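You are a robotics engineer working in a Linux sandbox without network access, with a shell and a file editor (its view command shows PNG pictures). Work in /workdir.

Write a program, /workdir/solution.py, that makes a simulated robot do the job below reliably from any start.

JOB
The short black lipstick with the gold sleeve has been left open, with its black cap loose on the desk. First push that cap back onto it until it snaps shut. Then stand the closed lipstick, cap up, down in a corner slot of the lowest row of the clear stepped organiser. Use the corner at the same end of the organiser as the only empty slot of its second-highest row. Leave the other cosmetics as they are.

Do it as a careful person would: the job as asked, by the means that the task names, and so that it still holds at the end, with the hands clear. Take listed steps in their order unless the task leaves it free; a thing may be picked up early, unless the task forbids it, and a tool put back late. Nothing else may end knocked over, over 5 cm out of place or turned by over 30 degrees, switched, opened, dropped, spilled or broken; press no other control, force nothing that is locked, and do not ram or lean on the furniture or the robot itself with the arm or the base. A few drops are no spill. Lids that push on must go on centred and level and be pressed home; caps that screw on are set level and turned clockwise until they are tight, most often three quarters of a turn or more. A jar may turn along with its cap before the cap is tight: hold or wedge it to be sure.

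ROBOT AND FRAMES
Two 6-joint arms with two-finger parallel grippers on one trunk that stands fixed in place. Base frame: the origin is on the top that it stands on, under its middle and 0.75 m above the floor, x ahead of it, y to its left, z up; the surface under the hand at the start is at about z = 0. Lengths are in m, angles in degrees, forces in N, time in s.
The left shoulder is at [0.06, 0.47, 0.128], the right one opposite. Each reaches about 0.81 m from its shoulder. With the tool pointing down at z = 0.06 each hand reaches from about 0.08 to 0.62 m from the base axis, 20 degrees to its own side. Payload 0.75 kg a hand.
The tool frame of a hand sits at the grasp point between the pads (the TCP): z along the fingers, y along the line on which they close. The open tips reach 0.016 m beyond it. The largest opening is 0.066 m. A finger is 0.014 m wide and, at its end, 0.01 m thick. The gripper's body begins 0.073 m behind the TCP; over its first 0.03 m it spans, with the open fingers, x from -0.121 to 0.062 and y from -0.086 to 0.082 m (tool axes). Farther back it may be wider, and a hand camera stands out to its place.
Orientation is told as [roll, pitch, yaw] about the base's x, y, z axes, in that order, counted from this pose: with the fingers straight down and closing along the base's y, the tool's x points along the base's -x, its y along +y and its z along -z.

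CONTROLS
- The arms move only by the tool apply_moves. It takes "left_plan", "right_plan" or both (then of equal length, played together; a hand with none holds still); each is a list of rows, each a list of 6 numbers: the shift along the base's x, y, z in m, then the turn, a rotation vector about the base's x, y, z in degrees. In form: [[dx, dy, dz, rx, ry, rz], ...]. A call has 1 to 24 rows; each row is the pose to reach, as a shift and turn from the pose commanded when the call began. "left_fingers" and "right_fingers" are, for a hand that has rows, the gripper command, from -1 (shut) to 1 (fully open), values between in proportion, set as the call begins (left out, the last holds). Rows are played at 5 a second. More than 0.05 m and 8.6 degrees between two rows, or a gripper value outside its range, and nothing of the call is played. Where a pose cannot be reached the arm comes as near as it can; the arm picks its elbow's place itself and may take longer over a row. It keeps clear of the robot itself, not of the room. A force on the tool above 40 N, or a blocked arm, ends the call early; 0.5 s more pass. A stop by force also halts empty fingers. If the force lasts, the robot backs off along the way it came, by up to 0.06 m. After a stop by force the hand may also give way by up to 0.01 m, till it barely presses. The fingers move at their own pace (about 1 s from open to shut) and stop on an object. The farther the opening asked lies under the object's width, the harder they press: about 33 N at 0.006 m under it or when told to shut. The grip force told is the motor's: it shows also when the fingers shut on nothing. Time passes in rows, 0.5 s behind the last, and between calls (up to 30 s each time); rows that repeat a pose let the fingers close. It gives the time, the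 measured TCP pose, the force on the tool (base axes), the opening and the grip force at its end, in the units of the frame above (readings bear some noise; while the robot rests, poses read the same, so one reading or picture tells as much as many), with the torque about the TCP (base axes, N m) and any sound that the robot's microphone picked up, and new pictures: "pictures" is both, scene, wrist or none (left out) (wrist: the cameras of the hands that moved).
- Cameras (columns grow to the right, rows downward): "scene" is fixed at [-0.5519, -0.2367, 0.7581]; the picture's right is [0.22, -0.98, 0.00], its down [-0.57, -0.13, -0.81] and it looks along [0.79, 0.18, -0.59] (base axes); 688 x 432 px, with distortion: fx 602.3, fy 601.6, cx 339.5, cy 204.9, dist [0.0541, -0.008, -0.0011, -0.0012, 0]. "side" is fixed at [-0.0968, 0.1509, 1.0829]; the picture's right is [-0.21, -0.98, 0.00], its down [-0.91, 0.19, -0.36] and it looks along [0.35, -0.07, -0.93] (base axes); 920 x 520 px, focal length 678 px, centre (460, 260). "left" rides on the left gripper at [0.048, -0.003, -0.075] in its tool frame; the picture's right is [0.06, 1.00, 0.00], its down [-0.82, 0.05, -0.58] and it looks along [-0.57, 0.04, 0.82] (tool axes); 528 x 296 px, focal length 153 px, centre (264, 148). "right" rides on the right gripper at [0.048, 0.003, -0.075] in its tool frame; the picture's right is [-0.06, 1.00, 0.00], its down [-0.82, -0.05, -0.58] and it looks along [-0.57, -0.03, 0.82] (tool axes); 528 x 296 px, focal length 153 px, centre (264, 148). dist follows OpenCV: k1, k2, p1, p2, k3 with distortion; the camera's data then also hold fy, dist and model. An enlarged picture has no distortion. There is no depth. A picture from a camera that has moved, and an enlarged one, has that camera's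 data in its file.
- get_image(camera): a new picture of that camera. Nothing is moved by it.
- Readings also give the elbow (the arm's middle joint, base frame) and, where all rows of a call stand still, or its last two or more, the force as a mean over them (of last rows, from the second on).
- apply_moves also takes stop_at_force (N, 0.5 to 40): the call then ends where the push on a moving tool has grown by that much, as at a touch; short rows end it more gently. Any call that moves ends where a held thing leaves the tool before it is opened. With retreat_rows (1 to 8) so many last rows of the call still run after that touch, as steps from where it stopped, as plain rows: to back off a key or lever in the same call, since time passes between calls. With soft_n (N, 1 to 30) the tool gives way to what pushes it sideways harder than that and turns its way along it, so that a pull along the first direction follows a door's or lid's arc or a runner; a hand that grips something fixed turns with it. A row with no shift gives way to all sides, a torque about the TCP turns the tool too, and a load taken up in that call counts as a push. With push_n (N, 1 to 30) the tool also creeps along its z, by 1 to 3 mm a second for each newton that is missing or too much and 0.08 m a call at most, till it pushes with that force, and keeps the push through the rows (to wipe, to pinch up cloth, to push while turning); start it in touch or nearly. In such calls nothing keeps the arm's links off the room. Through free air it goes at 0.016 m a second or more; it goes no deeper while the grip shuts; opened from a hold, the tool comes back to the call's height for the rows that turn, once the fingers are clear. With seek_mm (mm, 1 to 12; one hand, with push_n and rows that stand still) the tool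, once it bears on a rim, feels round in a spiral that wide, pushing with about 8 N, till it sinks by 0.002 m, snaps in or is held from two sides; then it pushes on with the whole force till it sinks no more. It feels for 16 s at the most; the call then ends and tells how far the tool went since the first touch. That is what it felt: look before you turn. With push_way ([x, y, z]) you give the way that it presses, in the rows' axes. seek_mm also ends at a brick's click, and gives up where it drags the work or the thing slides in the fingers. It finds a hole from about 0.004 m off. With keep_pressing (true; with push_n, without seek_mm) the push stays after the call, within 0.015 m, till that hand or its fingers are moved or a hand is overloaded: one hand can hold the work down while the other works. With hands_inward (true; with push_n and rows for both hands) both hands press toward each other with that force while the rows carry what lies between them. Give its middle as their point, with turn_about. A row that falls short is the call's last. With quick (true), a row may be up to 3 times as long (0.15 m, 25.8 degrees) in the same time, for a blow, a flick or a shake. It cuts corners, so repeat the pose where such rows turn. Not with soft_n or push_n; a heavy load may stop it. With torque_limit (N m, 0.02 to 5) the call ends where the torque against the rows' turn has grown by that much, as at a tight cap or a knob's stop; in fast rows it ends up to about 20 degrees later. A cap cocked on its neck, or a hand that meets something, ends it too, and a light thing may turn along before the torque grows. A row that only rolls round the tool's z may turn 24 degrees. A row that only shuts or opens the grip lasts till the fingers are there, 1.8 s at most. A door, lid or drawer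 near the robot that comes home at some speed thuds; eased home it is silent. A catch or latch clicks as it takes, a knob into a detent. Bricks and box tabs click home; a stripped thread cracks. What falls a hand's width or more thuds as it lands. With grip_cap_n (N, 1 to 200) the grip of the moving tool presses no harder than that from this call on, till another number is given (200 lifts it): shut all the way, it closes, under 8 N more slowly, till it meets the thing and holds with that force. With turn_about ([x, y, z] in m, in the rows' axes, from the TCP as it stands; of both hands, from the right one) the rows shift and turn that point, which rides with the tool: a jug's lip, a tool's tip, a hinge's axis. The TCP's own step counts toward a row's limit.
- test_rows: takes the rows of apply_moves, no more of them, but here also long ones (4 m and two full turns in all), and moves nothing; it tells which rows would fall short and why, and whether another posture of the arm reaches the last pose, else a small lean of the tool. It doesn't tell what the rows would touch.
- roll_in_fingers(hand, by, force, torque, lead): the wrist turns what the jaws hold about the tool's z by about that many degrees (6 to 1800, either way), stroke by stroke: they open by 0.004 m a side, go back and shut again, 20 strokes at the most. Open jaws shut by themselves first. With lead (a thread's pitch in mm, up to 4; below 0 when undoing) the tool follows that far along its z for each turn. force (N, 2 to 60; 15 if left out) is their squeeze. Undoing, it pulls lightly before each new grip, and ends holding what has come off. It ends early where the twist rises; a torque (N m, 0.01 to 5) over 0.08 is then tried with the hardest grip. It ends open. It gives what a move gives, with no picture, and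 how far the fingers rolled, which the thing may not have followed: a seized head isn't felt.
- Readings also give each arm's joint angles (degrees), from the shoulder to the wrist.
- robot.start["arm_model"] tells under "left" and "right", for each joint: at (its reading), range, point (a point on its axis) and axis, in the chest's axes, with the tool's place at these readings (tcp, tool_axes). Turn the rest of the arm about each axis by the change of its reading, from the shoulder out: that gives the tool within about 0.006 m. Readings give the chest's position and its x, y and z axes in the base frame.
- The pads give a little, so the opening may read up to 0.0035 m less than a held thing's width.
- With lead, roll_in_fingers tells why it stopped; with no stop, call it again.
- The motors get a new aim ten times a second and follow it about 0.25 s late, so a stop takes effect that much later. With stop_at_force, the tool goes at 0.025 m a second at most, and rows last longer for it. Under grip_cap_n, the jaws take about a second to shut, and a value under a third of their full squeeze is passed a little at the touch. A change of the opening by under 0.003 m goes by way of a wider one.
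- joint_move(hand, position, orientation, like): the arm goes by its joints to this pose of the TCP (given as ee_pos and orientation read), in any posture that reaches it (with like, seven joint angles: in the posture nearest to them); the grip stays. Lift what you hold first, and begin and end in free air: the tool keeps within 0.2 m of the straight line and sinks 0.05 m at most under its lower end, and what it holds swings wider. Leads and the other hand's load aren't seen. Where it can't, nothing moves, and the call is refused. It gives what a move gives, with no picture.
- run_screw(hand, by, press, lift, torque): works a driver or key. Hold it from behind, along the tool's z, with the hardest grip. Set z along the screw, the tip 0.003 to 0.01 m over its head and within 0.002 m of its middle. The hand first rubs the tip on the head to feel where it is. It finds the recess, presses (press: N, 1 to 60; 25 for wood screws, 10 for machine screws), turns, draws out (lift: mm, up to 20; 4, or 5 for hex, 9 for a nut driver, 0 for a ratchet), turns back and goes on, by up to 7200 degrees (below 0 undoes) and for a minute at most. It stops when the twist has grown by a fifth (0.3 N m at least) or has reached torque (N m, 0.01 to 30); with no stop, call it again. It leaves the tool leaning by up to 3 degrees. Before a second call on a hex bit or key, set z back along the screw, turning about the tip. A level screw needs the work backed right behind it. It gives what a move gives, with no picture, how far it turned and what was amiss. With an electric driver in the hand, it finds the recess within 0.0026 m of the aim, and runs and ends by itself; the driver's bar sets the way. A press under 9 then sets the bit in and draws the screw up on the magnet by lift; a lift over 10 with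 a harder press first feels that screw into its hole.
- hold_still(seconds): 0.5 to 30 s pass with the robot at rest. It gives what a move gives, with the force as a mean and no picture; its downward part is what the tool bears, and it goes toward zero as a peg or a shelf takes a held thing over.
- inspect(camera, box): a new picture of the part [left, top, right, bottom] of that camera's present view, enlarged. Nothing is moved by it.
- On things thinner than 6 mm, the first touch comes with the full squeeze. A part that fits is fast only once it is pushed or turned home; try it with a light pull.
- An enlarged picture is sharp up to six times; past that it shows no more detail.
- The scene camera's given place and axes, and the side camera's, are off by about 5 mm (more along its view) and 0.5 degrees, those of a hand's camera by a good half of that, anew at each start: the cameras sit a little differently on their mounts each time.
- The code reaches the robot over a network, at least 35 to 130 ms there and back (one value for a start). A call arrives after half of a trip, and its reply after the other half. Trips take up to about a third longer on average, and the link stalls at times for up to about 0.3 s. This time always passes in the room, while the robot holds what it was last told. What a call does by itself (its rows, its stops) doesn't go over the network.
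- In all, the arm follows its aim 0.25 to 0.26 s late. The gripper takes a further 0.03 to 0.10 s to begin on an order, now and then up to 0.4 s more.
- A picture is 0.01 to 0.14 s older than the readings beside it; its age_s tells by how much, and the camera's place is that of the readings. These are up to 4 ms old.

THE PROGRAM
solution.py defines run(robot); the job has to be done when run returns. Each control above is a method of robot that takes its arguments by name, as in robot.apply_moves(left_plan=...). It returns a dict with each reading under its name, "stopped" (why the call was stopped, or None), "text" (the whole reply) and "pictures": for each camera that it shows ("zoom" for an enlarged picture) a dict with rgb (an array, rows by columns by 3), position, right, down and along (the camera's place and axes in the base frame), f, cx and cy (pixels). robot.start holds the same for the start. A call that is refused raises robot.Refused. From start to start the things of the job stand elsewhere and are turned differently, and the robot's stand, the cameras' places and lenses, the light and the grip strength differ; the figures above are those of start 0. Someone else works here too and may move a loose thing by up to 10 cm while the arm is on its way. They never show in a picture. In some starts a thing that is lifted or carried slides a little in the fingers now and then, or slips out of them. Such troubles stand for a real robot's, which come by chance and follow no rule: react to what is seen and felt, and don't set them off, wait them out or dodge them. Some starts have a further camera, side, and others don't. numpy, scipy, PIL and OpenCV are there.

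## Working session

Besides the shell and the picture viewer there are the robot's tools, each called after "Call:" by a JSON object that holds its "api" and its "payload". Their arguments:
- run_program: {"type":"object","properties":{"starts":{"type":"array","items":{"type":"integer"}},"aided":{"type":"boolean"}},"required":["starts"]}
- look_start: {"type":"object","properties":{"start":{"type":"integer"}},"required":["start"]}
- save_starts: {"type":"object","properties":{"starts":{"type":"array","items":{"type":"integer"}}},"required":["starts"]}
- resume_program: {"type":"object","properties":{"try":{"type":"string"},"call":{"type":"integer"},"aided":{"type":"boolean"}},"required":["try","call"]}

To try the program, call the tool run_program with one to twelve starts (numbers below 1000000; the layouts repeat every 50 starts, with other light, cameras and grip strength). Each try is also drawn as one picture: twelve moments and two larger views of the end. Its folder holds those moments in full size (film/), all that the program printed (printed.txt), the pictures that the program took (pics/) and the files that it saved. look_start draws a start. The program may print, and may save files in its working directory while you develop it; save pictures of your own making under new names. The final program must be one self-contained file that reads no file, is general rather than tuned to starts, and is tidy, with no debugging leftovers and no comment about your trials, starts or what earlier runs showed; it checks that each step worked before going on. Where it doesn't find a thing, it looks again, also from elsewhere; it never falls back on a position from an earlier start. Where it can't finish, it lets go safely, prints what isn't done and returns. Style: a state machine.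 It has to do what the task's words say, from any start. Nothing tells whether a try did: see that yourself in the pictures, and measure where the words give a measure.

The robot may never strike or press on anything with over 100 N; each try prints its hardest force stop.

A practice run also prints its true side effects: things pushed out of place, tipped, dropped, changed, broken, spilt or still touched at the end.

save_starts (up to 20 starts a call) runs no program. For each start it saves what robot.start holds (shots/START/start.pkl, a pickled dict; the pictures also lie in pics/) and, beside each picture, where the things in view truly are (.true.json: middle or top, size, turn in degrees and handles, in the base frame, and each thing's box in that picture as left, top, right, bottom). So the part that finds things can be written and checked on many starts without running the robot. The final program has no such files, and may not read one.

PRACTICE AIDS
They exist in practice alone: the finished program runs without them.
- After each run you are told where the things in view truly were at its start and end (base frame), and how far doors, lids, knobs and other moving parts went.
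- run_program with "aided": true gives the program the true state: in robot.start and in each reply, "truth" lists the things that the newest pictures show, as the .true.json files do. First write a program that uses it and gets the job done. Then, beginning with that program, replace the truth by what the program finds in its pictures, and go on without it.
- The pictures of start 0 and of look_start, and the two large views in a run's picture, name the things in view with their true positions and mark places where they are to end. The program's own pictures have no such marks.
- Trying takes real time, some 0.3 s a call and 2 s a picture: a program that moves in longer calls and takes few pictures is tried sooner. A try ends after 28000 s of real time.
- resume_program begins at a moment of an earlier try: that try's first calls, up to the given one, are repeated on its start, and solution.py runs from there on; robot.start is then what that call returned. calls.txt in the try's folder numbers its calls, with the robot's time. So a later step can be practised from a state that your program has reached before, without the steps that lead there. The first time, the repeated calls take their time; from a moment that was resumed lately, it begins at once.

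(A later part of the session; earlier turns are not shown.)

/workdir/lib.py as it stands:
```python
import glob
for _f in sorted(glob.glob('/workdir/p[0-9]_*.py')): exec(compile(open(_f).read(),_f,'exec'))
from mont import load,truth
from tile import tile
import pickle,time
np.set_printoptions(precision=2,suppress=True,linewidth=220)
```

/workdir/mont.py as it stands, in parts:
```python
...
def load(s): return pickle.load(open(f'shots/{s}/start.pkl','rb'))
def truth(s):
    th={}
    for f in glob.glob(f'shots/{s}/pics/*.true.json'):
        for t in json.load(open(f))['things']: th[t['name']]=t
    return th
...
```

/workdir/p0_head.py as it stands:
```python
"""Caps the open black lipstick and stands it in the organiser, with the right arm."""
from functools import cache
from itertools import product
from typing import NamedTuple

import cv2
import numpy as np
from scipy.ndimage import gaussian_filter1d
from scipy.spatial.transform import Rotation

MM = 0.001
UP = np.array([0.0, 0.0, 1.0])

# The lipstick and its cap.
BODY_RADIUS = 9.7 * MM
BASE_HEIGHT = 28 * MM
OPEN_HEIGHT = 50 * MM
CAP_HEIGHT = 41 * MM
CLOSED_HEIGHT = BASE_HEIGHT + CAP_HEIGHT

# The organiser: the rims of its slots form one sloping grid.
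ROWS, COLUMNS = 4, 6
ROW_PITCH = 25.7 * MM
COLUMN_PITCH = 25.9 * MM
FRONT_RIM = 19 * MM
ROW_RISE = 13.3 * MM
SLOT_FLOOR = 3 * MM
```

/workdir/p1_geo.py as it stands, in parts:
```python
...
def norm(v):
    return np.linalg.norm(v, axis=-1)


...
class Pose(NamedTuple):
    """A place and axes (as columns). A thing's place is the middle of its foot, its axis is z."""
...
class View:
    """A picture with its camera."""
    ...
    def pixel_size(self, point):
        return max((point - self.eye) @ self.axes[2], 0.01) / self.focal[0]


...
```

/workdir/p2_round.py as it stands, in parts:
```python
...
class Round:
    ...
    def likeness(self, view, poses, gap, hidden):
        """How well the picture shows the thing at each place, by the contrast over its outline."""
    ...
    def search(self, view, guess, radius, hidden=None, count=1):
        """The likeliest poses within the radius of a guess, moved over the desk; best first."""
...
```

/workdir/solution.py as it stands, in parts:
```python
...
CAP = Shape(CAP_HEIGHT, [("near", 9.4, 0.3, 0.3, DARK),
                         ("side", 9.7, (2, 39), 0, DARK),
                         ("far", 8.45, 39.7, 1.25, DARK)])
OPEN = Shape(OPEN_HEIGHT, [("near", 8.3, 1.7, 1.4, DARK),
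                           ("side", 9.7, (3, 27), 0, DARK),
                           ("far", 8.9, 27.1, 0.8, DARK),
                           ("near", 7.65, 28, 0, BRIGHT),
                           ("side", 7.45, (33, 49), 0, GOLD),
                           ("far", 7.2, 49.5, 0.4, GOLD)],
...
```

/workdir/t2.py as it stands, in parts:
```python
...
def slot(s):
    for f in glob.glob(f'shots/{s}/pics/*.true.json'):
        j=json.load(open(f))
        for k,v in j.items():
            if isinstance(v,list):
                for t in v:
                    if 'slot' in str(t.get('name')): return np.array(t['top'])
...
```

```bash
cd /workdir; cat p2_round.py p3_org.py
```

```text
# ---------------------------------------------------------------- the cap and the lipstick

DARK, BRIGHT, GOLD = (1, 0), (-1, 0), (0, -1)  # how grey and gold change outward over an edge


class Round:
    """The visible edges of a round thing, seen from beyond its top.

    Each edge is (part, radius, height or span of heights, rounding, contrast), in mm. The part
    is the near or the far arc of a circle, or the two sides of a cylinder. The core is a
    narrower cylinder on the same axis that hides some of the edges.
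    """

    def __init__(self, height, edges, core=None):
        self.height, self.core = height, core
        rows = []
        for part, radius, span, rounding, contrast in edges:
            heights = np.resize(np.linspace(np.min(span), np.max(span), 16), 32)
            for t, z in zip(np.linspace(0, 1, 32), heights):
                share, turn = {"near": (1.9 * t - 0.95, 0),
                               "far": (1 - 2 * t, 2 * np.pi * t),
                               "side": (np.sign(t - 0.5), 0)}[part]
                rows.append((part == "side", share, turn,
                             radius * MM, z * MM, rounding * MM, *contrast))
        self.table = np.array(rows)

    def outline(self, pose, eye, pick=slice(None)):
        """Edge points, tangents, outward normals and visibility; pose.p may hold many places."""
        side, share, turn, radius, height, rounding = self.table[pick, :6].T[..., None]
        foot, axis = pose.p[..., None, :], pose.axis
        toward = across(eye - foot, axis)
        bearing = share * np.arccos(np.minimum(radius / norm(toward)[..., None], 1)) + turn
        outward = np.cos(bearing) * unit(toward) + np.sin(bearing) * np.cross(axis, unit(toward))
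        points = foot + radius * outward + height * axis
        tangents = np.where(side > 0, axis, np.cross(axis, outward))
        normals = unit(np.cross(tangents, points - eye))
        normals *= np.sign(dot(normals, outward))[..., None]
        points = points + rounding * normals
        seen = np.ones(points.shape[:-1], bool)
        if self.core:
            covered = Pose(foot, pose.R).hides(points, eye, *self.core)
            seen = ~(covered & (radius[:, 0] > self.core[0]))
        return points, tangents, normals, seen

    def strength(self, view, grid, pixel_size):
        """How strong an edge of the right contrast each line of samples crosses."""
        profile = sum(self.table[:, [6 + k]] * sample(image, grid).mean(2)
                      for k, image in enumerate((view.grey, view.gold)))
        return gaussian_filter1d(profile, 1.4, axis=1, order=1) / 6

    def likeness(self, view, poses, gap, hidden):
        """How well the picture shows the thing at each place, by the contrast over its outline."""
        pick = slice(2, None, 4)
        points, _, normals, seen = self.outline(poses, view.eye, pick)
        inner, outer = view.project(points - gap * normals), view.project(points + gap * normals)
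        blur = max(0.3 * gap / view.pixel_size(poses.p.mean(0)), 0.4)
        grey = cv2.GaussianBlur(np.log(view.grey + 12), (0, 0), blur) / 0.6
        gold = cv2.GaussianBlur(view.gold / (view.grey + 12), (0, 0), blur) / 0.25
        step = sum(self.table[pick, 6 + k] * (sample(image, outer) - sample(image, inner))
                   for k, image in enumerate((grey, gold)))
        if hidden:
            seen &= ~hidden(points, view.eye)
        return dot(np.clip(step, -1, 1), seen & view.shows(outer)) / np.maximum(seen.sum(-1), 12)

    def search(self, view, guess, radius, hidden=None, count=1):
        """The likeliest poses within the radius of a guess, moved over the desk; best first."""
        gap = max(2.2 * MM, 1.3 * view.pixel_size(guess.p))
        steps = np.arange(-radius, radius, 0.6 * gap)
        feet = guess.p + np.stack(np.meshgrid(steps, steps, [0.0]), -1).reshape(-1, 3)
        toward = unit(across(view.eye - feet, guess.axis))
        body, aside = feet + 10 * MM * guess.axis + 7 * MM * toward, np.cross(guess.axis, toward)
        pixels = view.project(body + np.array([0, -15 * MM, 15 * MM])[:, None, None] * aside)
        middle, left, right = sample(view.grey, pixels) + 12
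        feet = feet[(middle < 0.65 * np.maximum(left, right)) & view.shows(pixels[0])]
        if not len(feet):
            return []
        scores = self.likeness(view, Pose(feet, guess.R), gap, hidden)
        found = []
        while len(found) < count and scores.max() > 0.55:
            distance = norm(feet - feet[scores.argmax()])
            weights = (distance < 2 * gap) * np.maximum(scores - scores.max() + 0.08, 0)
            found.append(Pose(weights @ feet / weights.sum(), guess.R))
            scores[distance < 2 * BODY_RADIUS] = 0
        return found


CAP = Round(CAP_HEIGHT, [("near", 9.4, 0.3, 0.3, DARK),
                         ("side", 9.7, (2, 39), 0, DARK),
                         ("far", 8.45, 39.7, 1.25, DARK)])
OPEN = Round(OPEN_HEIGHT, [("near", 8.3, 1.7, 1.4, DARK),
                           ("side", 9.7, (3, 27), 0, DARK),
                           ("far", 8.9, 27.1, 0.8, DARK),
                           ("near", 7.65, 28, 0, BRIGHT),
                           ("side", 7.45, (33, 49), 0, GOLD),
                           ("far", 7.2, 49.5, 0.4, GOLD)],
             core=(8.2 * MM, BASE_HEIGHT, OPEN_HEIGHT))
CLOSED = Round(CLOSED_HEIGHT, [("near", 8.3, 1.7, 1.4, DARK),
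                               ("side", 9.7, (3, 27), 0, DARK),
                               ("side", 9.7, (30, 67), 0, DARK),
                               ("far", 8.45, 67.7, 1.25, DARK)])


# ---------------------------------------------------------------- the organiser

def rim_points(rows, columns):
    """Points on the plane of the rims, in the organiser's frame, by row and column lines.

    That frame lies on the desk under the middle of the front rim, with x toward the back.
    """
    rows, columns = (grid.ravel() for grid in np.meshgrid(rows, columns))
    return np.c_[rows * ROW_PITCH, (columns - COLUMNS / 2) * COLUMN_PITCH, FRONT_RIM + rows * ROW_RISE]


def between_lines(first, last):
    """Places along a line of slots that keep off the crossings."""
    return (np.arange(first, last)[:, None] + np.linspace(0.18, 0.82, 5)).ravel()


class Rims:
    """Stretches of the organiser's rims, which show as thin bright lines."""

    def __init__(self, lengthwise, rising):
        self.points = np.vstack([lengthwise, rising])
        self.tangents = np.repeat([[0, 1, 0], unit(np.array([ROW_PITCH, 0, ROW_RISE]))],
                                  [len(lengthwise), len(rising)], axis=0)

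    def outline(self, pose, eye):
        points, tangents = pose.world(self.points), self.tangents @ pose.R.T
        return points, tangents, unit(np.cross(tangents, points - eye)), np.ones(len(points), bool)

    def strength(self, view, grid, pixel_size):
        """How much brighter each sample is than both of its sides."""
        width = np.clip(2 * MM / pixel_size, 1.5, 7.0)
        profile = gaussian_filter1d(np.log(sample(view.grey, grid).mean(2) + 12), 0.7 * width, axis=1)
        sides = [np.roll(profile, way * int(round(2 * width)), 1) for way in (-1, 1)]
        return (profile - np.mean(sides, 0)) * (profile > np.maximum(*sides)) / 0.12

    def showing(self, view, pose):
        """For each point, how clearly the picture has a line there."""
        reach = max(0.8 * MM / view.pixel_size(pose.p), 1.0)
        return edge_offsets(view, self, *self.outline(pose, view.eye)[:3], reach)[2]


LOW_RIMS = Rims(rim_points(range(3), between_lines(0, COLUMNS)),
                rim_points(between_lines(0, 2), range(COLUMNS + 1)))
NO_RIMS = (Rims(rim_points([-1], between_lines(0, COLUMNS)),
                rim_points(between_lines(-1, 0), range(COLUMNS + 1))),
           Rims(rim_points(range(3), between_lines(-1, 0)), rim_points(between_lines(0, 2), [-1])),
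           Rims(rim_points(range(3), between_lines(COLUMNS, COLUMNS + 1)),
                rim_points(between_lines(0, 2), [COLUMNS + 1])))


def line_map(layer, degrees):
    """Where a map of the desk has a thin bright line that runs in the given direction."""
    way = np.array([np.sin(np.radians(degrees)), np.cos(np.radians(degrees))])
    stroke, flanks = np.zeros((7, 7), np.float32), np.zeros((7, 7), np.uint8)
    cv2.line(stroke, *np.round(3 + np.outer([-3, 3], way)).astype(int).tolist(), 1.0)
    flanks[tuple(np.round(3 + np.outer([-2.4, 2.4], way * [1, -1])).astype(int).T)] = 1
    along = cv2.filter2D(layer, -1, stroke / stroke.sum())
    lift = np.clip((along - cv2.dilate(along, flanks, borderType=cv2.BORDER_REFLECT)) / 0.05, 0, 1)
    return cv2.blur(cv2.dilate(lift, np.ones((2, 2))), (2, 2), anchor=(0, 0))


def grid_candidates(view, centre, radius, yaws, heights, count=8, cell=1.6 * MM):
    """Poses on the desk that put the most of the lower rims on bright lines; best first."""
    rims = Rims(rim_points(range(3), np.arange(0.5, COLUMNS)),
                rim_points([0.25, 0.75, 1.25, 1.75], range(COLUMNS + 1)))
    size, border = 2 * int(radius / cell) + 1, int(norm(rims.points).max() / cell) + 2
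    steps = (np.arange(size + 2 * border) - size // 2 - border) * cell
    desk = centre + np.stack(np.broadcast_arrays(steps[:, None], steps, 0.0), -1)
    smooth = cv2.GaussianBlur(np.log(view.grey + 12), (0, 0), 0.4 * cell / view.pixel_size(centre))

    @cache
    def layer(z):
        return sample(smooth, view.project(desk + z * UP))

    @cache
    def lines(z, degrees):
        return line_map(layer(z), degrees)

    found = []
    for height, yaw in product(heights, yaws):
        axes = rotation(np.radians(yaw) * UP)
        points, tangents, _, _ = rims.outline(Pose(centre + height * UP, axes), view.eye)
        rays = points - view.eye
        seen_as = tangents - rays * tangents[:, 2:] / rays[:, 2:]
        directions = np.round(np.degrees(np.arctan2(seen_as[:, 1], seen_as[:, 0])) / 15) % 12 * 15
        corners = np.round((points - centre) / cell).astype(int) + border
        score = sum(lines(z, degrees)[i:i + size, j:j + size]
                    for (i, j, _), z, degrees in zip(corners, points[:, 2], directions)) / len(points)
        peaks = (score == cv2.dilate(score, np.ones((9, 9)))) & (score > max(0.7 * score.max(), 0.3))
        found += [(score[i, j], Pose(desk[i + border, j + border] + height * UP, axes))
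                  for i, j in np.argwhere(peaks)]
    chosen = []
    for _, pose in sorted(found, key=lambda entry: -entry[0]):
        if len(chosen) < count and all(norm(pose.p - other.p) > 12 * MM for other in chosen):
            chosen.append(pose)
    return chosen


def find_organiser(view, centre, radius, yaws, heights=(0.0,), tilt=1.0, hidden=None):
    """The organiser's pose: where its grid fits and goes no farther than it should. Or None."""
    best, least = None, 0.5
    for guess in grid_candidates(view, centre, radius, yaws, heights):
        pose, share = fit(view, LOW_RIMS, guess, hidden, slack=3 * MM, tilt=tilt)
        share *= view.shows(view.project(pose.world(LOW_RIMS.points))).mean()
        merit = share - 0.5 * max(rims.showing(view, pose).mean() for rims in NO_RIMS)
        if merit > least:
            best, least = pose, merit
    return best


def looks_empty(view, organiser, row, column):
    """How much shows of the part of a slot's rim that a thing standing in it would hide."""
    along = np.linspace(0.12, 0.88, 14)
    rims = Rims(rim_points([row, row + 1], column + along),
                rim_points(row + along, [column, column + 1]))
    points = organiser.world(rims.points)
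    slot = Pose(organiser.world(rim_points(row + 0.5, column + 0.5)[0]), organiser.R)
    behind = slot.hides(points, view.eye, 5 * MM, -0.01, 0.05)
    behind &= (points - slot.p) @ across(view.eye - slot.p) < 0
    return rims.showing(view, organiser)[behind].sum() / max(behind.sum(), 3)
```

```bash
cd /workdir; cat p4_arm.py dev.py x_job.py
```

```text
# ---------------------------------------------------------------- the arms

class Arm:
    """One arm. Its commands lead each joint by the sag and the friction that it has shown."""

    FRICTION = np.radians([0.12, 0.9, 0.33, 0.08, 0.17, 0.1])
    SAG = np.radians([0.0, -0.85, -0.25, 0.0, 0.0, 0.0])
    WIDEST = 66 * MM

    def __init__(self, robot, side):
        self.robot, self.side = robot, side
        model, chest = robot.start["arm_model"][side], np.array(robot.start["chest position"])
        self.real = [i for i, axis in enumerate(model["axis"]) if any(axis)]
        self.joint_axes = unit(np.array(model["axis"])[self.real])
        self.joint_points = np.array(model["point"])[self.real] + chest
        self.model_joints = np.radians(model["at"])[self.real]
        self.model_tool = Pose(np.array(model["tcp"]) + chest,
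                               Rotation.from_matrix(np.transpose(model["tool_axes"])).as_matrix())
        self.friction, self.sag = self.FRICTION.copy(), self.SAG.copy()
        self.read(robot.start)
        self.commanded = self.pose
        self.camera = View(robot.start["pictures"][side])
        self.mount = Pose((self.camera.eye - self.pose.p) @ self.pose.R,
                          self.camera.axes @ self.pose.R)

    def read(self, reply):
        roll, pitch, yaw = reply[self.side + "_orientation"]
        self.pose = Pose(np.array(reply[self.side + "_ee_pos"]), tool_axes(yaw, -pitch, roll))
        self.joints = self.refine(self.pose, np.radians(reply[self.side + "_joint angles"])[self.real])
        self.width = reply[self.side + "_gripper_width"]
        self.heard = reply.get("heard") or ""

    # Kinematics.

    def chain(self, joints):
        """The tool's pose and its Jacobian."""
        turned, moved, lines = np.eye(3), np.zeros(3), []
        for axis, point, angle in zip(self.joint_axes, self.joint_points, joints - self.model_joints):
            lines.append((turned @ axis, turned @ point + moved))
            turn = rotation(axis * angle)
            moved, turned = moved + turned @ (point - turn @ point), turned @ turn
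        tool = Pose(turned @ self.model_tool.p + moved, turned @ self.model_tool.R)
        return tool, np.array([np.r_[np.cross(a, tool.p - p), a] for a, p in lines]).T

    def refine(self, pose, joints):
        for _ in range(40):
            tool, jacobian = self.chain(joints)
            error = np.r_[pose.p - tool.p, turn_between(tool.R, pose.R)]
            step = np.linalg.solve(jacobian.T @ jacobian + 1e-8 * np.eye(6), jacobian.T @ error)
            joints = joints + step * min(1.0, 0.3 / max(np.abs(step).max(), 1e-9))
            if np.abs(step).max() < 1e-6:
                break
        return joints

    def bearing(self, point):
        """Degrees from straight ahead to the point, about this arm's waist."""
        x, y, _ = point - self.joint_points[0]
        return np.degrees(np.arctan2(y, x))

    def solve(self, pose):
        """Joint angles for the pose, with the elbow up and the wrist not flipped."""
        waist, yaw = self.bearing(pose.p), np.degrees(np.arctan2(-pose.R[0, 1], pose.R[1, 1]))
        joints = self.refine(pose, np.radians([waist, 0, 90, 0, 90, waist - yaw]))
        return (joints + np.pi) % (2 * np.pi) - np.pi

    def route(self, start, goal, step):
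        """Joint angles that take the tool along a straight line, easing in and out."""
        first, last = self.chain(start)[0], self.solve(goal)
        stages = [self.chain(joints)[0].R for joints in np.linspace(start, last, 5)]
        turn = 4 * max(norm(turn_between(a, b)) for a, b in zip(stages, stages[1:]))
        count = max(norm(goal.p - first.p) / step, np.degrees(max(turn, np.abs(last - start).max())) / 6)
        path = []
        for t in np.linspace(0, 1, int(1.5 * count) + 2)[1:]:
            t = t * t * (3 - 2 * t)
            joints = start + t * (last - start)
            path.append(self.refine(Pose(first.p + t * (goal.p - first.p), self.chain(joints)[0].R), joints))

    def rows(self, poses):
        return [np.r_[p - self.commanded.p, np.degrees(turn_between(self.commanded.R, R))].tolist()
                for p, R in poses]

    def can_reach(self, poses):
        """Whether the arm can go to the first pose and on through the others."""
        way = self.route(self.joints, poses[0], 0.05)
        way = [self.chain(joints)[0] for joints in way[len(way) // 6::len(way) // 6 + 1]]
        try:
            reply = self.robot.test_rows(**{self.side + "_plan": self.rows(way + list(poses))})
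        except self.robot.Refused:
            return False
        return "every row is in reach" in reply["text"]

    # Motion.

    def play(self, poses, **options):
        """Plays the poses; False if the robot stopped short of the last one."""
        for first in range(0, len(poses), 24):
            batch = poses[first:first + 24]
            reply = self.robot.apply_moves(**{self.side + "_plan": self.rows(batch)}, **options)
            self.read(reply)
            self.commanded = self.pose if reply["stopped"] else batch[-1]
            if reply["stopped"]:
                return False
        return True

    def move(self, goal, step=0.025, free=True, **options):
        """Moves straight to the pose. Only a move through free air teaches sag and friction."""
        start = self.joints
        path = self.route(start, goal, step)
        change = np.diff(np.vstack([start, path]), axis=0)
        way = np.sign(change) * (np.abs(change).sum(0) > np.radians(0.08))
        aims = list(path + self.sag + self.friction * way)
        aims += [aims[-1]] * 2 + [path[-1] + self.sag]
        done = self.play([self.chain(joints)[0] for joints in aims], **options)
        if done and free:
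            short = np.clip(path[-1] - self.joints, -0.02, 0.02)
            if np.abs(path[-1] - start).max() > np.radians(5):
                self.sag += 0.6 * short
            else:
                self.sag += 0.35 * short
                self.friction = np.clip(self.friction + 0.2 * short * way[-1],
                                        0.6 * self.FRICTION, 1.5 * self.FRICTION)
        return done

    def nudge(self, point, by, **options):
        """Shifts a point that rides with the tool, leaving the wrist joints as they are."""
        jacobian = self.chain(self.joints)[1]
        motion = jacobian[:3] + np.cross(jacobian[3:].T, point - self.pose.p).T
        joints = self.joints + np.r_[np.linalg.solve(motion[:, :3], by), 0, 0, 0]
        return self.move(self.chain(joints)[0], step=4 * MM, **options)

    def settle(self, goal, within=1 * MM):
        for _ in range(4):
            if norm(goal.p - self.pose.p) < within:
                break
            self.nudge(self.pose.p, goal.p - self.pose.p)

    def reset_command(self):
        """In free air, after a push or a stop: gives the robot a known pose to count rows from."""
        aim = self.chain(self.joints + self.sag)[0]
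        angles = Rotation.from_matrix(aim.R @ tool_axes(0)).as_euler("xyz", degrees=True)
        self.read(self.robot.joint_move(hand=self.side, position=aim.p.tolist(),
                                        orientation=angles.tolist()))
        self.commanded = aim

    def fingers(self, width):
        opening = float(np.clip(2 * width / self.WIDEST - 1, -1, 1))
        self.play([self.commanded] * 6, **{self.side + "_fingers": opening})

    # The hand's camera.

    def look(self):
        return View(self.robot.get_image(camera=self.side)["pictures"][self.side])

    def zoom(self, points, margin):
        self.camera.eye = self.pose.p + self.pose.R @ self.mount.p
        self.camera.axes = self.mount.R @ self.pose.R.T
        return enlarge(self.robot, self.side, self.camera, points, margin)

    def pose_in(self, view):
        """The tool's pose when the hand's camera took the picture."""
        axes = view.axes.T @ self.mount.R
        return Pose(view.eye - axes @ self.mount.p, axes)


import pickle as _pk, traceback as _tb
np.set_printoptions(precision=1, suppress=True, linewidth=200)
_LOG = []; _FITS = []
class _Rec:
    def __init__(s, r): s._r = r; s.start = r.start; s.Refused = r.Refused; _LOG.append(('start', {}, r.start))
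    def __getattr__(s, n):
        def f(**k):
            o = getattr(s._r, n)(**k); _LOG.append((n, k, o))
            if o.get('stopped'): print('   #%d STOPPED' % (len(_LOG) - 1), o['stopped'])
            if o.get('heard'): print('   #%d HEARD' % (len(_LOG) - 1), o['heard'])
            if n == 'test_rows' and 'every row is' not in o['text']: print('   test_rows:', o['text'][:160].replace('\n', ' '))
            return o
        return f
_fit = fit
def fit(view, shape, guess, hidden=None, **k):
    rod, share = _fit(view, shape, guess, hidden, **k)
    pts, _, _, _, seen = shape.outline(rod.foot, rod.axis, view.eye)
    if hidden: seen = seen & ~hidden(pts, view.eye)
    if not _FITS or _FITS[-1][0] is not view: _FITS.append((view, len(_LOG) - 1, []))
    _FITS[-1][2].append((view.project(pts), seen, share))
    return rod, share
def _dump():
    _pk.dump(_LOG, open('log.pkl', 'wb'))
    ims = []
    for view, n, fits in _FITS:
        im = np.ascontiguousarray((255 * (view.rgb[..., ::-1] / 255) ** .75).astype(np.uint8))
        allp = np.vstack([p for p, _, _ in fits])
        for j, (p, seen, share) in enumerate(fits):
            for a in p[seen][::2]: cv2.circle(im, (int(round(a[0])), int(round(a[1]))), 0, [(0, 255, 0), (255, 255, 0), (0, 0, 255)][j % 3], -1)
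        c = np.clip(np.median(allp, 0).astype(int), [120, 148], view.size - [120, 148]); im = im[c[1] - 148:c[1] + 148, c[0] - 120:c[0] + 120].copy()
        cv2.putText(im, '#%d ' % n + ' '.join('%.2f' % f[2] for f in fits), (3, 14), 0, .45, (0, 255, 255)); ims.append(im)
    for k in range(0, len(ims), 24):
        part = ims[k:k + 24]; part += [np.zeros_like(part[0])] * (-len(part) % 6)
        cv2.imwrite('fits%d.png' % (k // 24), np.vstack([np.hstack(part[i:i + 6]) for i in range(0, len(part), 6)]))
def note(*a): print('   #%d t=%.0f' % (len(_LOG) - 1, next(o['time'] for n, k, o in _LOG[::-1] if 'time' in o)), *a)
_run = run
def run(robot):
    try: _run(_Rec(robot))
    except Exception: print(_tb.format_exc())
    finally: _dump()

LEAN = 15.0
HOOK_TILT = 20.0
GRIP_HEIGHT = 33 * MM

def behind_fingers(tool):
    def hidden(points, eye):
        local = (points - tool.p) @ tool.R
        return (local[..., 2] < 18.5 * MM) & (np.abs(local[..., 1]) > 6.5 * MM)
    return hidden

def run(robot):
    arm, left = Arm(robot, 'right'), Arm(robot, 'left')
    if left.pose.p[1] < .3:
        left.move(Pose(left.pose.p * [1, 1, 0] + .25 * UP, left.pose.R)); left.move(Pose(np.array([.35, .45, .25]), tool_axes(0)))
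    arm.reset_command()
    scene = View(robot.get_image(camera='scene')['pictures']['scene'])
    mid = Rod(np.array([.12, -.15, 0]), UP)
    cap = search(scene, CAP, mid, .25)[0][1]; lip = search(scene, OPEN, mid, .25)[0][1]
    note('scene', cap.foot * 1000, lip.foot * 1000)
    def spot(shape, guess, radius, hidden=None, tag=''):
        v = arm.zoom([guess.foot, guess.at(shape.height)], 12 * MM + radius)
        found = search(v, shape, guess, radius, hidden)
        if not found or found[0][0] < .7:
            note('not there', found); return None
        rod, share = fit(v, shape, found[0][1], hidden, slack=3 * MM)
        note(tag, 'like %.2f share %.2f' % (found[0][0], share), rod.foot * 1000, np.degrees(rod.axis[:2]))
        return rod
    def grip_pose(rod, yaw, height):
        return Pose(rod.at(height), aligning(UP, rod.axis) @ tool_axes(yaw, LEAN))
    for k in sorted(range(-6, 7), key=abs):
        yaw = arm.bearing(cap.foot) - 90 + 15 * k
        closing = tool_axes(yaw)[:, 1]; d = lip.foot - cap.foot
        if norm(d) < .06 and abs(unit(d) @ closing) > .6: continue
        if arm.can_reach([grip_pose(cap, yaw, .12), grip_pose(cap, yaw, .025)]): break
    note('cap yaw', yaw)
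    arm.move(grip_pose(cap, yaw, .14)); arm.move(grip_pose(cap, yaw, .085), right_fingers=.2)
    cap = spot(CAP, cap, .02, tag='cap')
    arm.move(grip_pose(cap, yaw, .064)); arm.settle(grip_pose(cap, yaw, .064), 2 * MM)
    cap = spot(CAP, cap, .004, tag='cap')
    arm.move(grip_pose(cap, yaw, GRIP_HEIGHT), step=.008); arm.settle(grip_pose(cap, yaw, GRIP_HEIGHT))
    v = arm.zoom([cap.foot, cap.at(CAP_HEIGHT)], 13 * MM); cap, share = fit(v, CAP, cap); held = cap.into(arm.pose_in(v))
    note('before grip', held.foot * 1000, np.degrees(held.axis[:2]), share)
    arm.fingers(0); note('width', arm.width)
    arm.move(arm.pose.shifted(.075 * UP), step=.015)
    guess = Rod(held.foot * [1, 0, 1], unit(held.axis * [1, 0, 1])).out_of(arm.pose)
    v = arm.zoom([guess.foot, guess.at(CAP_HEIGHT)], 13 * MM); tool = arm.pose_in(v)
    rod, share = fit(v, CAP, guess, behind_fingers(tool), tilt=5); held = rod.into(tool)
    note('held', held.foot * 1000, np.degrees(held.axis[:2]), share)
    def pose_for(rim, up, tilt):
        facing = unit(across(tool_axes(yaw)[:, 0], up))
        R = tool_axes(yaw, LEAN + tilt); t = np.radians(tilt)
        R = aligning(R @ held.axis, np.cos(t) * up + np.sin(t) * facing) @ R
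        return Pose(rim - R @ held.foot, R)
    for attempt in range(2):
        for k in sorted(range(-6, 7), key=abs):
            yaw = arm.bearing(lip.foot) - 90 + 15 * k
            if arm.can_reach([pose_for(lip.at(.08), UP, HOOK_TILT), pose_for(lip.at(.045), UP, HOOK_TILT), pose_for(lip.at(.025), UP, 0)]): break
        else:
            note('no yaw'); return
        note('hook yaw', yaw, k)
        arm.move(pose_for(lip.at(.078), UP, HOOK_TILT))
        def cover(tool):
            rod = held.out_of(tool); fingers = behind_fingers(tool)
            return lambda points, eye: rod.hides(points, eye, BODY_RADIUS + .5 * MM, -.5 * MM, CAP_HEIGHT)
        new = spot(OPEN, lip, .02, cover(arm.pose), 'lip')
        if new: break
        lip = search(View(robot.get_image(camera='scene')['pictures']['scene']), OPEN, mid, .25)[0][1]
    lip = new; up = lip.axis
    def frame():
        facing = unit(across(tool_axes(yaw)[:, 0], up)); return np.array([facing, np.cross(up, facing), up])
    def look(tag, tilt=10):
        nonlocal lip, held
        c = held.out_of(arm.pose)
        v = arm.zoom([lip.foot, c.at(10 * MM)], 12 * MM); tool = arm.pose_in(v)
        c2, s1 = fit(v, CAP, held.out_of(tool), behind_fingers(tool), slack=1 * MM, tilt=.3)
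        slip = c2.into(tool).foot - held.foot
        lip, s2 = fit(v, OPEN, lip, cover(tool), slack=3 * MM, tilt=tilt); c = held.out_of(tool)
        B = frame(); e = B @ (c.foot - lip.at(OPEN_HEIGHT))
        note(tag.ljust(8), 'e', e * 1000, 'capTilt', np.degrees(B[:2] @ c.axis), 'lipTilt', np.degrees(B[:2] @ lip.axis), 'foot', B @ lip.foot * 1000, 'slip', slip * 1000, '%.2f %.2f' % (s1, s2), 'F', B @ _LOG[-2][2].get('right_wrist_force', np.zeros(3)), 'sag', np.degrees(arm.sag[1]).round(2), np.degrees(arm.friction[1]).round(2))
        return e
    def rim(): return held.out_of(arm.pose).foot
    def target(u, z): return lip.foot + np.array([u, 0, OPEN_HEIGHT + z]) @ frame()
    for rep in range(3):
        arm.move(pose_for(target(5 * MM, 12 * MM), up, HOOK_TILT), step=.008); look('hover'); up = lip.axis
        arm.move(pose_for(target(4.5 * MM, 4.5 * MM), up, HOOK_TILT), step=.004)
        for i in range(8):
            e = look('align'); d = np.array([4, 0, .7]) * MM - e
            if (np.abs(d) < np.array([1.5, .6, .8]) * MM).all(): break
            if abs(d[1]) > 1.2 * MM: d[2] += 1.5 * MM
            arm.nudge(rim(), d @ frame())
        arm.nudge(rim(), -(e[0] + 2.5 * MM) * frame()[0], free=False); e = look('sweep')
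        robot.inspect(camera='scene', box=[int(x) for x in np.r_[scene.project(lip.at(.05)) - [57, 36], scene.project(lip.at(.05)) + [57, 36]]])
        for tilt, u, z in ((20, -2.5, -1.3), (13, -2, -3.2), (6, -1, -6.2), (0, 0, -11), (0, 0, -20)):
            arm.move(pose_for(target(u * MM, z * MM), up, tilt), step=.002, free=False); e = look('tilt %d' % tilt)
        if rep == 2: break
        arm.move(pose_for(target(0, 12 * MM), up, 0), step=.003, free=False); look('out')
    arm.play([arm.commanded] * 12, push_n=18, push_way=(-up).tolist()); note('pressed', arm.heard); look('pressed')
    arm.commanded = arm.pose
    arm.move(arm.pose.shifted(.04 * UP), step=.008, free=False)
    c = held.out_of(arm.pose); guess = Rod(c.at(-BASE_HEIGHT), c.axis)
    v = arm.zoom([guess.foot, guess.at(CLOSED_HEIGHT)], 12 * MM); tool = arm.pose_in(v)
    rod, share = fit(v, CLOSED, guess, behind_fingers(tool), tilt=3); note('closed', rod.into(tool).foot * 1000, guess.into(tool).foot * 1000, share)
```

```bash
cd /workdir; cat mont.py tile.py t1.py t2.py t3.py t4.py; ls runs runs/017 runs/017/* | head -60; ls shots | tr '\n' ' '
```

```text
import sys,pickle,json,glob
import numpy as np, cv2
def load(s): return pickle.load(open(f'shots/{s}/start.pkl','rb'))
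def truth(s):
    th={}
    for f in glob.glob(f'shots/{s}/pics/*.true.json'):
        for t in json.load(open(f))['things']: th[t['name']]=t
    return th
def proj(c,P):
    P=np.atleast_2d(P)-c['position']
    x=P@c['right'];y=P@c['down'];z=P@c['along']
    x=x/z;y=y/z
    if 'dist' in c:
        k1,k2,p1,p2,k3=c['dist'];r2=x*x+y*y
        g=1+k1*r2+k2*r2*r2+k3*r2**3
        x,y=x*g+2*p1*x*y+p2*(r2+2*x*x),y*g+p1*(r2+2*y*y)+2*p2*x*y
    return np.stack([c['f']*x+c['cx'],c.get('fy',c['f'])*y+c['cy']],-1)
def save(n,im): cv2.imwrite(n,np.ascontiguousarray(im[...,::-1]))
if __name__=='__main__':
    ims=[load(s)['pictures']['scene']['rgb'] for s in range(12)]
    save('m_scene.png',np.vstack([np.hstack(ims[i*3:i*3+3]) for i in range(4)]))
    ims=[load(s)['pictures']['side']['rgb'] for s in range(6)]
    save('m_side.png',np.vstack([np.hstack(ims[i*2:i*2+2]) for i in range(3)]))
import sys,cv2,numpy as np
def tile(ims,cols,scale=1):
    h=max(i.shape[0] for i in ims); w=max(i.shape[1] for i in ims)
    rows=-(-len(ims)//cols); o=np.zeros((rows*h,cols*w,3),np.uint8)
    for k,i in enumerate(ims): o[k//cols*h:k//cols*h+i.shape[0],k%cols*w:k%cols*w+i.shape[1]]=i
    if scale!=1: o=cv2.resize(o,None,fx=scale,fy=scale,interpolation=cv2.INTER_AREA if scale<1 else cv2.INTER_CUBIC)
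    return o
if __name__=='__main__':
    cols=int(sys.argv[1]); sc=float(sys.argv[2])
    cv2.imwrite('/workdir/t.png',tile([cv2.imread(f) for f in sys.argv[3:]],cols,sc))
from lib import *
for s in range(40):
    d=load(s); th=truth(s); lp=np.array(th['black lipstick']['centre'])*[1,1,0]
    sl=th.get('front row sixth slot'); 
    line=f'{s:2d}'
    for cam in ('scene','side'):
        v=View(d['pictures'][cam]); t=time.time()
        for sh,nm in ((CAP,'cap'),(OPEN,'lip')):
            r=search(v,sh,Rod(np.array([.15,-.15,0]),UP),.35,count=3)
            def ok(f):
                if nm=='lip': return norm(f-lp)<.022
                return min(norm(f-[x,y,0]) for x in (.13,.08) for y in (-.05,-.1))<.022 and norm(f-lp)>.022
            line+=f' | {nm} '+' '.join(('*' if ok(q.foot) else ' ')+'%.2f'%sc for sc,q in r).ljust(17)
    print(line,'%.1f'%(time.time()-t))
from lib import *
import json,sys
def slot(s):
    for f in glob.glob(f'shots/{s}/pics/*.true.json'):
        j=json.load(open(f))
        for k,v in j.items():
            if isinstance(v,list):
                for t in v:
                    if 'slot' in str(t.get('name')): return np.array(t['top'])
if __name__=='__main__':
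  for s in range(int(sys.argv[1]),40,2):
    d=load(s); line=f'{s:2d}'; sl=slot(s)
    for cam in sys.argv[2:]:
        v=View(d['pictures'][cam]); t=time.time(); res=[]
        for n,g in enumerate(grid_candidates(v,np.array([.3,-.2,0]),.3,np.arange(-180,180,3),(0.,))):
            o,sh=fit(v,LOW_RIMS,g,slack=3*MM,tilt=1); no=max(r.showing(v,o).mean() for r in NO_RIMS)
            res.append((sh-.5*no,sh,no,n,o))
        res.sort(key=lambda r:-r[0])
        e=lambda o:(o.world(rim_points(.5,.5)[0]*[1,1,0])-sl*[1,1,0])*1000
        for m,sh,no,n,o in res[:2]: line+=f' | #{n} {m:.2f} ({sh:.2f},{no:.2f}) {e(o).round(0)}'
        line+=f' {np.array([looks_empty(v,res[0][4],2,c) for c in (0,5)])}'
    print(line,'%.1f'%(time.time()-t))
from lib import *
log=pickle.load(open('runs/010_start9/log.pkl','rb')); ims=[]
for i in (3,4,7,8,11,12,15,16,20,27,29):
    p=list(log[i][2]['pictures'].values())[0]; v=View(p); t=time.time(); res=[]
    for n,g in enumerate(grid_candidates(v,np.array([.32,-.1,0]),.05,np.arange(-9,10,3),(-.01,0.,.01))):
        o,sh=fit(v,LOW_RIMS,g,slack=3*MM,tilt=5); no=max(r.showing(v,o).mean() for r in NO_RIMS); vis=v.shows(v.project(o.world(LOW_RIMS.points))).mean()
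        res.append((sh*vis-.5*no,sh,no,n,o))
    res.sort(key=lambda r:-r[0]); line=f'{i}'
    e=lambda o:(o.world(rim_points(.5,.5)[0]*[1,1,0]))*1000
    for m,sh,no,n,o in res[:2]: line+=f' | #{n} {m:.2f} ({sh:.2f},{no:.2f}) {e(o).round(1)} {np.degrees(turn_between(np.eye(3),o.R)).round(1)}'
    o=res[0][4]; print(line,np.array([looks_empty(v,o,2,c) for c in range(6)]),'%.1f'%(time.time()-t))
    im=np.ascontiguousarray(p['rgb'][...,::-1])
    for a in v.project(o.world(rim_points(range(5),range(7)))): cv2.circle(im,(int(round(a[0])),int(round(a[1]))),1,(0,255,0),-1)
    ims.append(cv2.resize(im,(528,296),interpolation=cv2.INTER_AREA))
cv2.imwrite('t.png',tile(ims,3))
from lib import *
from t2 import slot
ALL=Rims(rim_points(range(5), between_lines(0, COLUMNS)),rim_points(between_lines(0, 4), range(COLUMNS + 1)))
for cam in ('scene','side'):
    E=[];D=[]
    for s in range(40):
        d=load(s); sl=slot(s); v=View(d['pictures'][cam]); c=sl*[1,1,0]+[-.0141,.0645,0]
        best=None
        for g in grid_candidates(v,c,.025,[0,1,2],(0.,),count=3):
            o,sh=fit(v,ALL,g,slack=3*MM,tilt=.05)
            if best is None or sh>best[0]: best=(sh,o)
        if best and best[0]>.55:
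            o=best[1]; E.append((o.world(rim_points(.5,.5)[0]*[1,1,0])-sl*[1,1,0])*1000); D.append((c-v.eye)*1000)
    E=np.array(E); print(cam,len(E),E.mean(0),np.median(E,0),E.std(0),np.mean(D,0))
# in-plane ratio from hand zooms
log=pickle.load(open('runs/010_start9/log.pkl','rb'))
for i in (4,5,8,9,12,13,16,17,20):
    v=View(log[i][2]['pictures']['zoom']); best=None
    for g in grid_candidates(v,np.array([.335,-.1085,0]),.008,[0,1],(-.006,-.003,0.),count=3):
        o,sh=fit(v,ALL,g,slack=3*MM,tilt=5)
        if best is None or sh>best[0]: best=(sh,o)
    if not best: continue
    o=best[1]; P,T,N,_=ALL.outline(o,v.eye); off,sc,w=edge_offsets(v,ALL,P,T,N,2.5)
    L=ALL.points; stretch=(L-[0,0,FRONT_RIM])*[1,0,1]@o.R.T
    J=np.c_[N,np.cross(P-o.p,N),dot(N,stretch)]*sc[:,None]; x=np.zeros(7)
    for it in range(8):
        W=w/(1+((off-J@x)/.4)**2); x=np.linalg.solve(J.T@(J*W[:,None]),J.T@(W*off))
    r=(off-J@x)/sc*1000
    print(i,'share %.2f'%best[0],'stretch %.2f%%'%(x[6]*100),'pose',o.world(rim_points(.5,.5)[0]*[1,1,0])*1000,np.degrees(turn_between(np.eye(3),o.R)),'row res',np.array([np.median(r[:150][k::5][w[:150][k::5]>.5]) for k in range(5)]),'col res',np.array([np.median(r[150:][20*k:20*k+20][w[150:][20*k:20*k+20]>.5]) for k in range(7)]))
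runs:
002_start1
004_start0
005_start4
006_start9
007_start9
008_start9
009_start9
010_start9
011_start5
011_start9
012_start9
013_start9
014_start0
014_start16
015_start11
015_start33
015_start36
015_start4
016_start6
016_start9
017_start36
017_start9
0 1 10 11 12 13 14 15 16 17 18 19 2 20 21 22 23 24 25 26 27 28 29 3 30 31 32 33 34 35 36 37 38 39 4 5 6 7 8 9 ls: cannot access 'runs/017': No such file or directory
ls: cannot access 'runs/017/*': No such file or directory
```

View /workdir/start0/pics/000_scene.png

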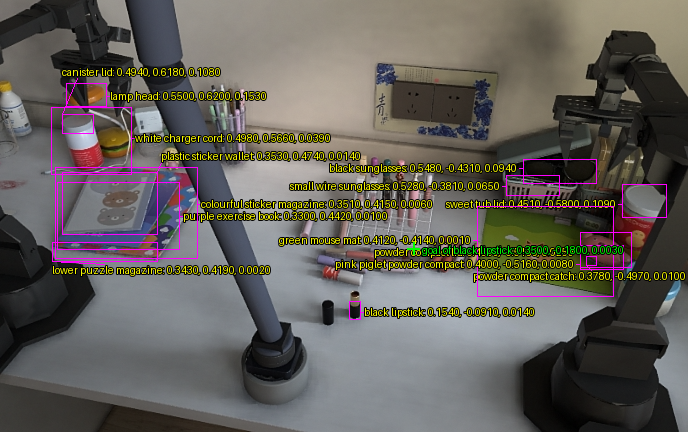

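View /workdir/start0/pics/000_side.png

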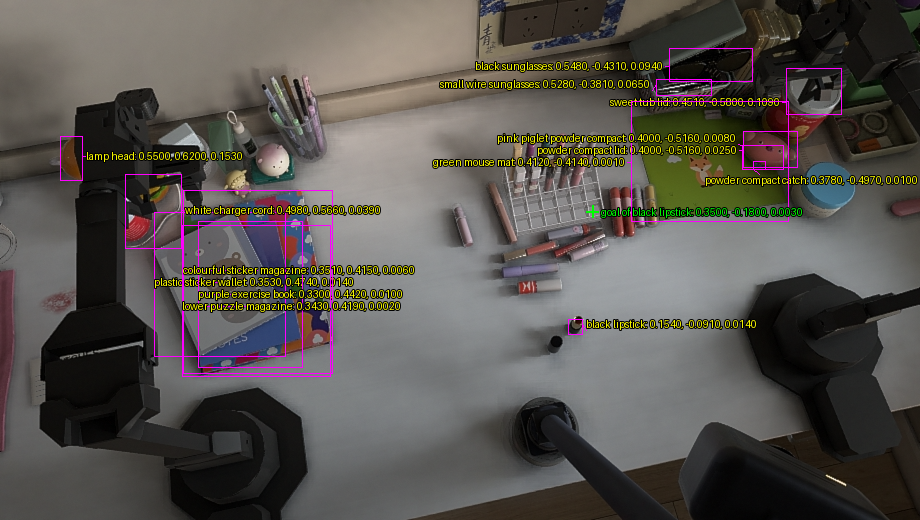

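```bash
cd /workdir; sed -i 's/^ROW_PITCH = .*/ROW_PITCH = 25.55 * MM/; s/^COLUMN_PITCH = .*/COLUMN_PITCH = 25.85 * MM/; s/^FRONT_RIM = .*/FRONT_RIM = 17 * MM/' p0_head.py
cat > t1.py <<'E'
from lib import *
from t2 import slot
for s in range(40):
    d=load(s); th=truth(s); lp=np.array(th['black lipstick']['centre'])*[1,1,0]; sl=slot(s)
    cp=sl*[1,1,0]+[-.22,.13,0]
    line=f'{s:2d} lip {lp[:2]*1000} cap {cp[:2]*1000} r={norm(lp[:2]-[.06,-.47])*1000:.0f}'
    for cam in ('scene',):
        v=View(d['pictures'][cam]); t=time.time()
        for sh,nm,tr in ((CAP,'cap',cp),(OPEN,'lip',lp)):
            r=sh.search(v,Pose(np.array([.15,-.15,0])),.35,count=3)
            line+=f' | {nm} '+' '.join(('*' if norm(q.p-tr)<.022 else ' ')+'%.2f'%sh.likeness(v,Pose(q.p[None],q.R),max(2.2*MM,1.3*v.pixel_size(q.p)),None)[0] for q in r).ljust(17)
    print(line,'%.1f'%(time.time()-t))
E
python3 t1.py; cat runs/017_start9/calls.txt | head -5; ls runs/017_start9
```

```text
 0 lip [154. -91.] cap [130. -50.] r=390 | cap *1.00  0.88  0.60 | lip *0.97             2.2
 1 lip [  27. -156.] cap [130. -50.] r=316 | cap *1.00  0.87  0.85 | lip *0.97  0.83  0.64 2.1
 2 lip [ 172. -183.] cap [130. -50.] r=308 | cap *1.00  0.89  0.81 | lip *0.95  0.61  0.62 2.2
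 3 lip [  78. -111.] cap [ 80. -50.] r=359 | cap *1.00  0.86  0.62 | lip *0.94  0.60       3.3
 4 lip [ 132. -149.] cap [130. -50.] r=329 | cap *1.00  0.87  0.63 | lip *0.96             2.4
 5 lip [ 130. -205.] cap [130. -50.] r=274 | cap *1.00  0.90  0.86 | lip *0.96  0.74  0.68 1.3
 6 lip [  73. -143.] cap [130. -50.] r=327 | cap *1.00  0.90  0.77 | lip *0.95  0.65  0.64 1.3
 7 lip [  53. -278.] cap [ 80. -50.] r=192 | cap *1.00  0.81  0.70 | lip *0.96  0.63  0.61 2.1
 8 lip [  80. -149.] cap [ 130. -100.] r=322 | cap *1.00  0.85  0.60 | lip *0.96             2.3
 9 lip [ 141. -153.] cap [130. -50.] r=327 | cap *1.00  0.87  0.78 | lip *0.95  0.69  0.65 2.3
10 lip [ 113. -231.] cap [ 130. -100.] r=245 | cap *1.00  0.79  0.82 | lip *0.94  0.65  0.58 1.7
11 lip [  29. -165.] cap [130. -50.] r=307 | cap *1.00  0.87  0.60 | lip *0.97             2.2
12 lip [ 161. -154.] cap [130. -50.] r=332 | cap *1.00  0.86  0.63 | lip *0.95  0.65       1.8
13 lip [ 103. -161.] cap [130. -50.] r=312 | cap *1.00  0.87  0.55 | lip *0.97             2.6
14 lip [  85. -145.] cap [130. -50.] r=326 | cap *1.00  0.87  0.65 | lip *0.89  0.60  0.57 1.2
15 lip [ 128. -318.] cap [ 130. -100.] r=167 | cap *1.00  0.82  0.61 | lip *0.95             1.7
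16 lip [120. -88.] cap [130. -50.] r=387 | cap *1.00  0.84  0.84 | lip *0.96  0.70  0.67 2.0
17 lip [  84. -104.] cap [130. -50.] r=367 | cap *1.00  0.82  0.82 | lip *0.96             1.8
18 lip [ 167. -187.] cap [130. -50.] r=303 | cap *1.00  0.90  0.87 | lip *0.98  0.79  0.63 1.8
19 lip [162. -93.] cap [130. -50.] r=391 | cap *1.00  0.69       | lip *0.96             1.7
20 lip [ 179. -268.] cap [130. -50.] r=234 | cap *1.00  0.85  0.59 | lip *0.98             1.7
21 lip [  76. -174.] cap [130. -50.] r=296 | cap *1.00  0.84  0.57 | lip *0.96             1.8
22 lip [ 161. -330.] cap [ 130. -100.] r=173 | cap *1.00  0.88  0.89 | lip *0.93  0.71  0.67 1.2
23 lip [  62. -328.] cap [  80. -100.] r=142 | cap *1.00  0.77  0.73 | lip *0.96  0.60       2.4
24 lip [  88. -313.] cap [ 130. -100.] r=159 | cap *1.00  0.90  0.67 | lip *0.94             1.2
25 lip [  63. -170.] cap [130. -50.] r=300 | cap *1.00  0.86  0.56 | lip *0.97             2.1
26 lip [ 147. -259.] cap [130. -50.] r=228 | cap *1.00  0.89  0.61 | lip *0.96             2.4
27 lip [  96. -280.] cap [ 130. -100.] r=193 | cap *1.00  0.82  0.76 | lip *0.95             2.7
28 lip [  41. -171.] cap [130. -50.] r=300 | cap *1.00  0.85  0.85 | lip *0.95  0.78       1.6
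29 lip [ 114. -130.] cap [130. -50.] r=344 | cap *1.00  0.84  0.62 | lip *0.93             1.6
30 lip [   0. -210.] cap [  80. -100.] r=267 | cap *1.00  0.85  0.88 | lip *0.90  0.58  0.57 1.3
31 lip [   6. -217.] cap [  80. -100.] r=259 | cap *1.00  0.81  0.76 | lip *0.92  0.69  0.60 1.7
32 lip [  34. -180.] cap [130. -50.] r=291 | cap *1.00  0.82  0.67 | lip *0.94             1.5
33 lip [  58. -227.] cap [130. -50.] r=243 | cap *1.00  0.86  0.58 | lip *0.98             2.3
34 lip [ 133. -146.] cap [130. -50.] r=332 | cap *1.00  0.89  0.90 | lip *0.93  0.64  0.60 1.1
35 lip [   4. -143.] cap [ 80. -50.] r=332 | cap *1.00  0.90  0.83 | lip *0.95  0.73  0.66 2.0
36 lip [ 169. -177.] cap [130. -50.] r=313 | cap *1.00  0.82  0.61 | lip *0.95             1.9
37 lip [  29. -251.] cap [ 130. -100.] r=221 | cap *1.00  0.85  0.64 | lip *0.98             2.3
38 lip [  16. -103.] cap [ 80. -50.] r=370 | cap *1.00  0.94  0.95 | lip *0.93  0.76  0.64 1.5
39 lip [  88. -179.] cap [  80. -100.] r=292 | cap *1.00  0.81  0.60 | lip *0.96             2.2
1 0.9 s joint_move
2 1.0 s get_image
3 3.0 s test_rows
4 8.7 s apply_moves
5 11.1 s apply_moves
calls.txt
film
film.png
fits0.png
fits1.png
log.pkl
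pics
printed.txt
solution.py
```

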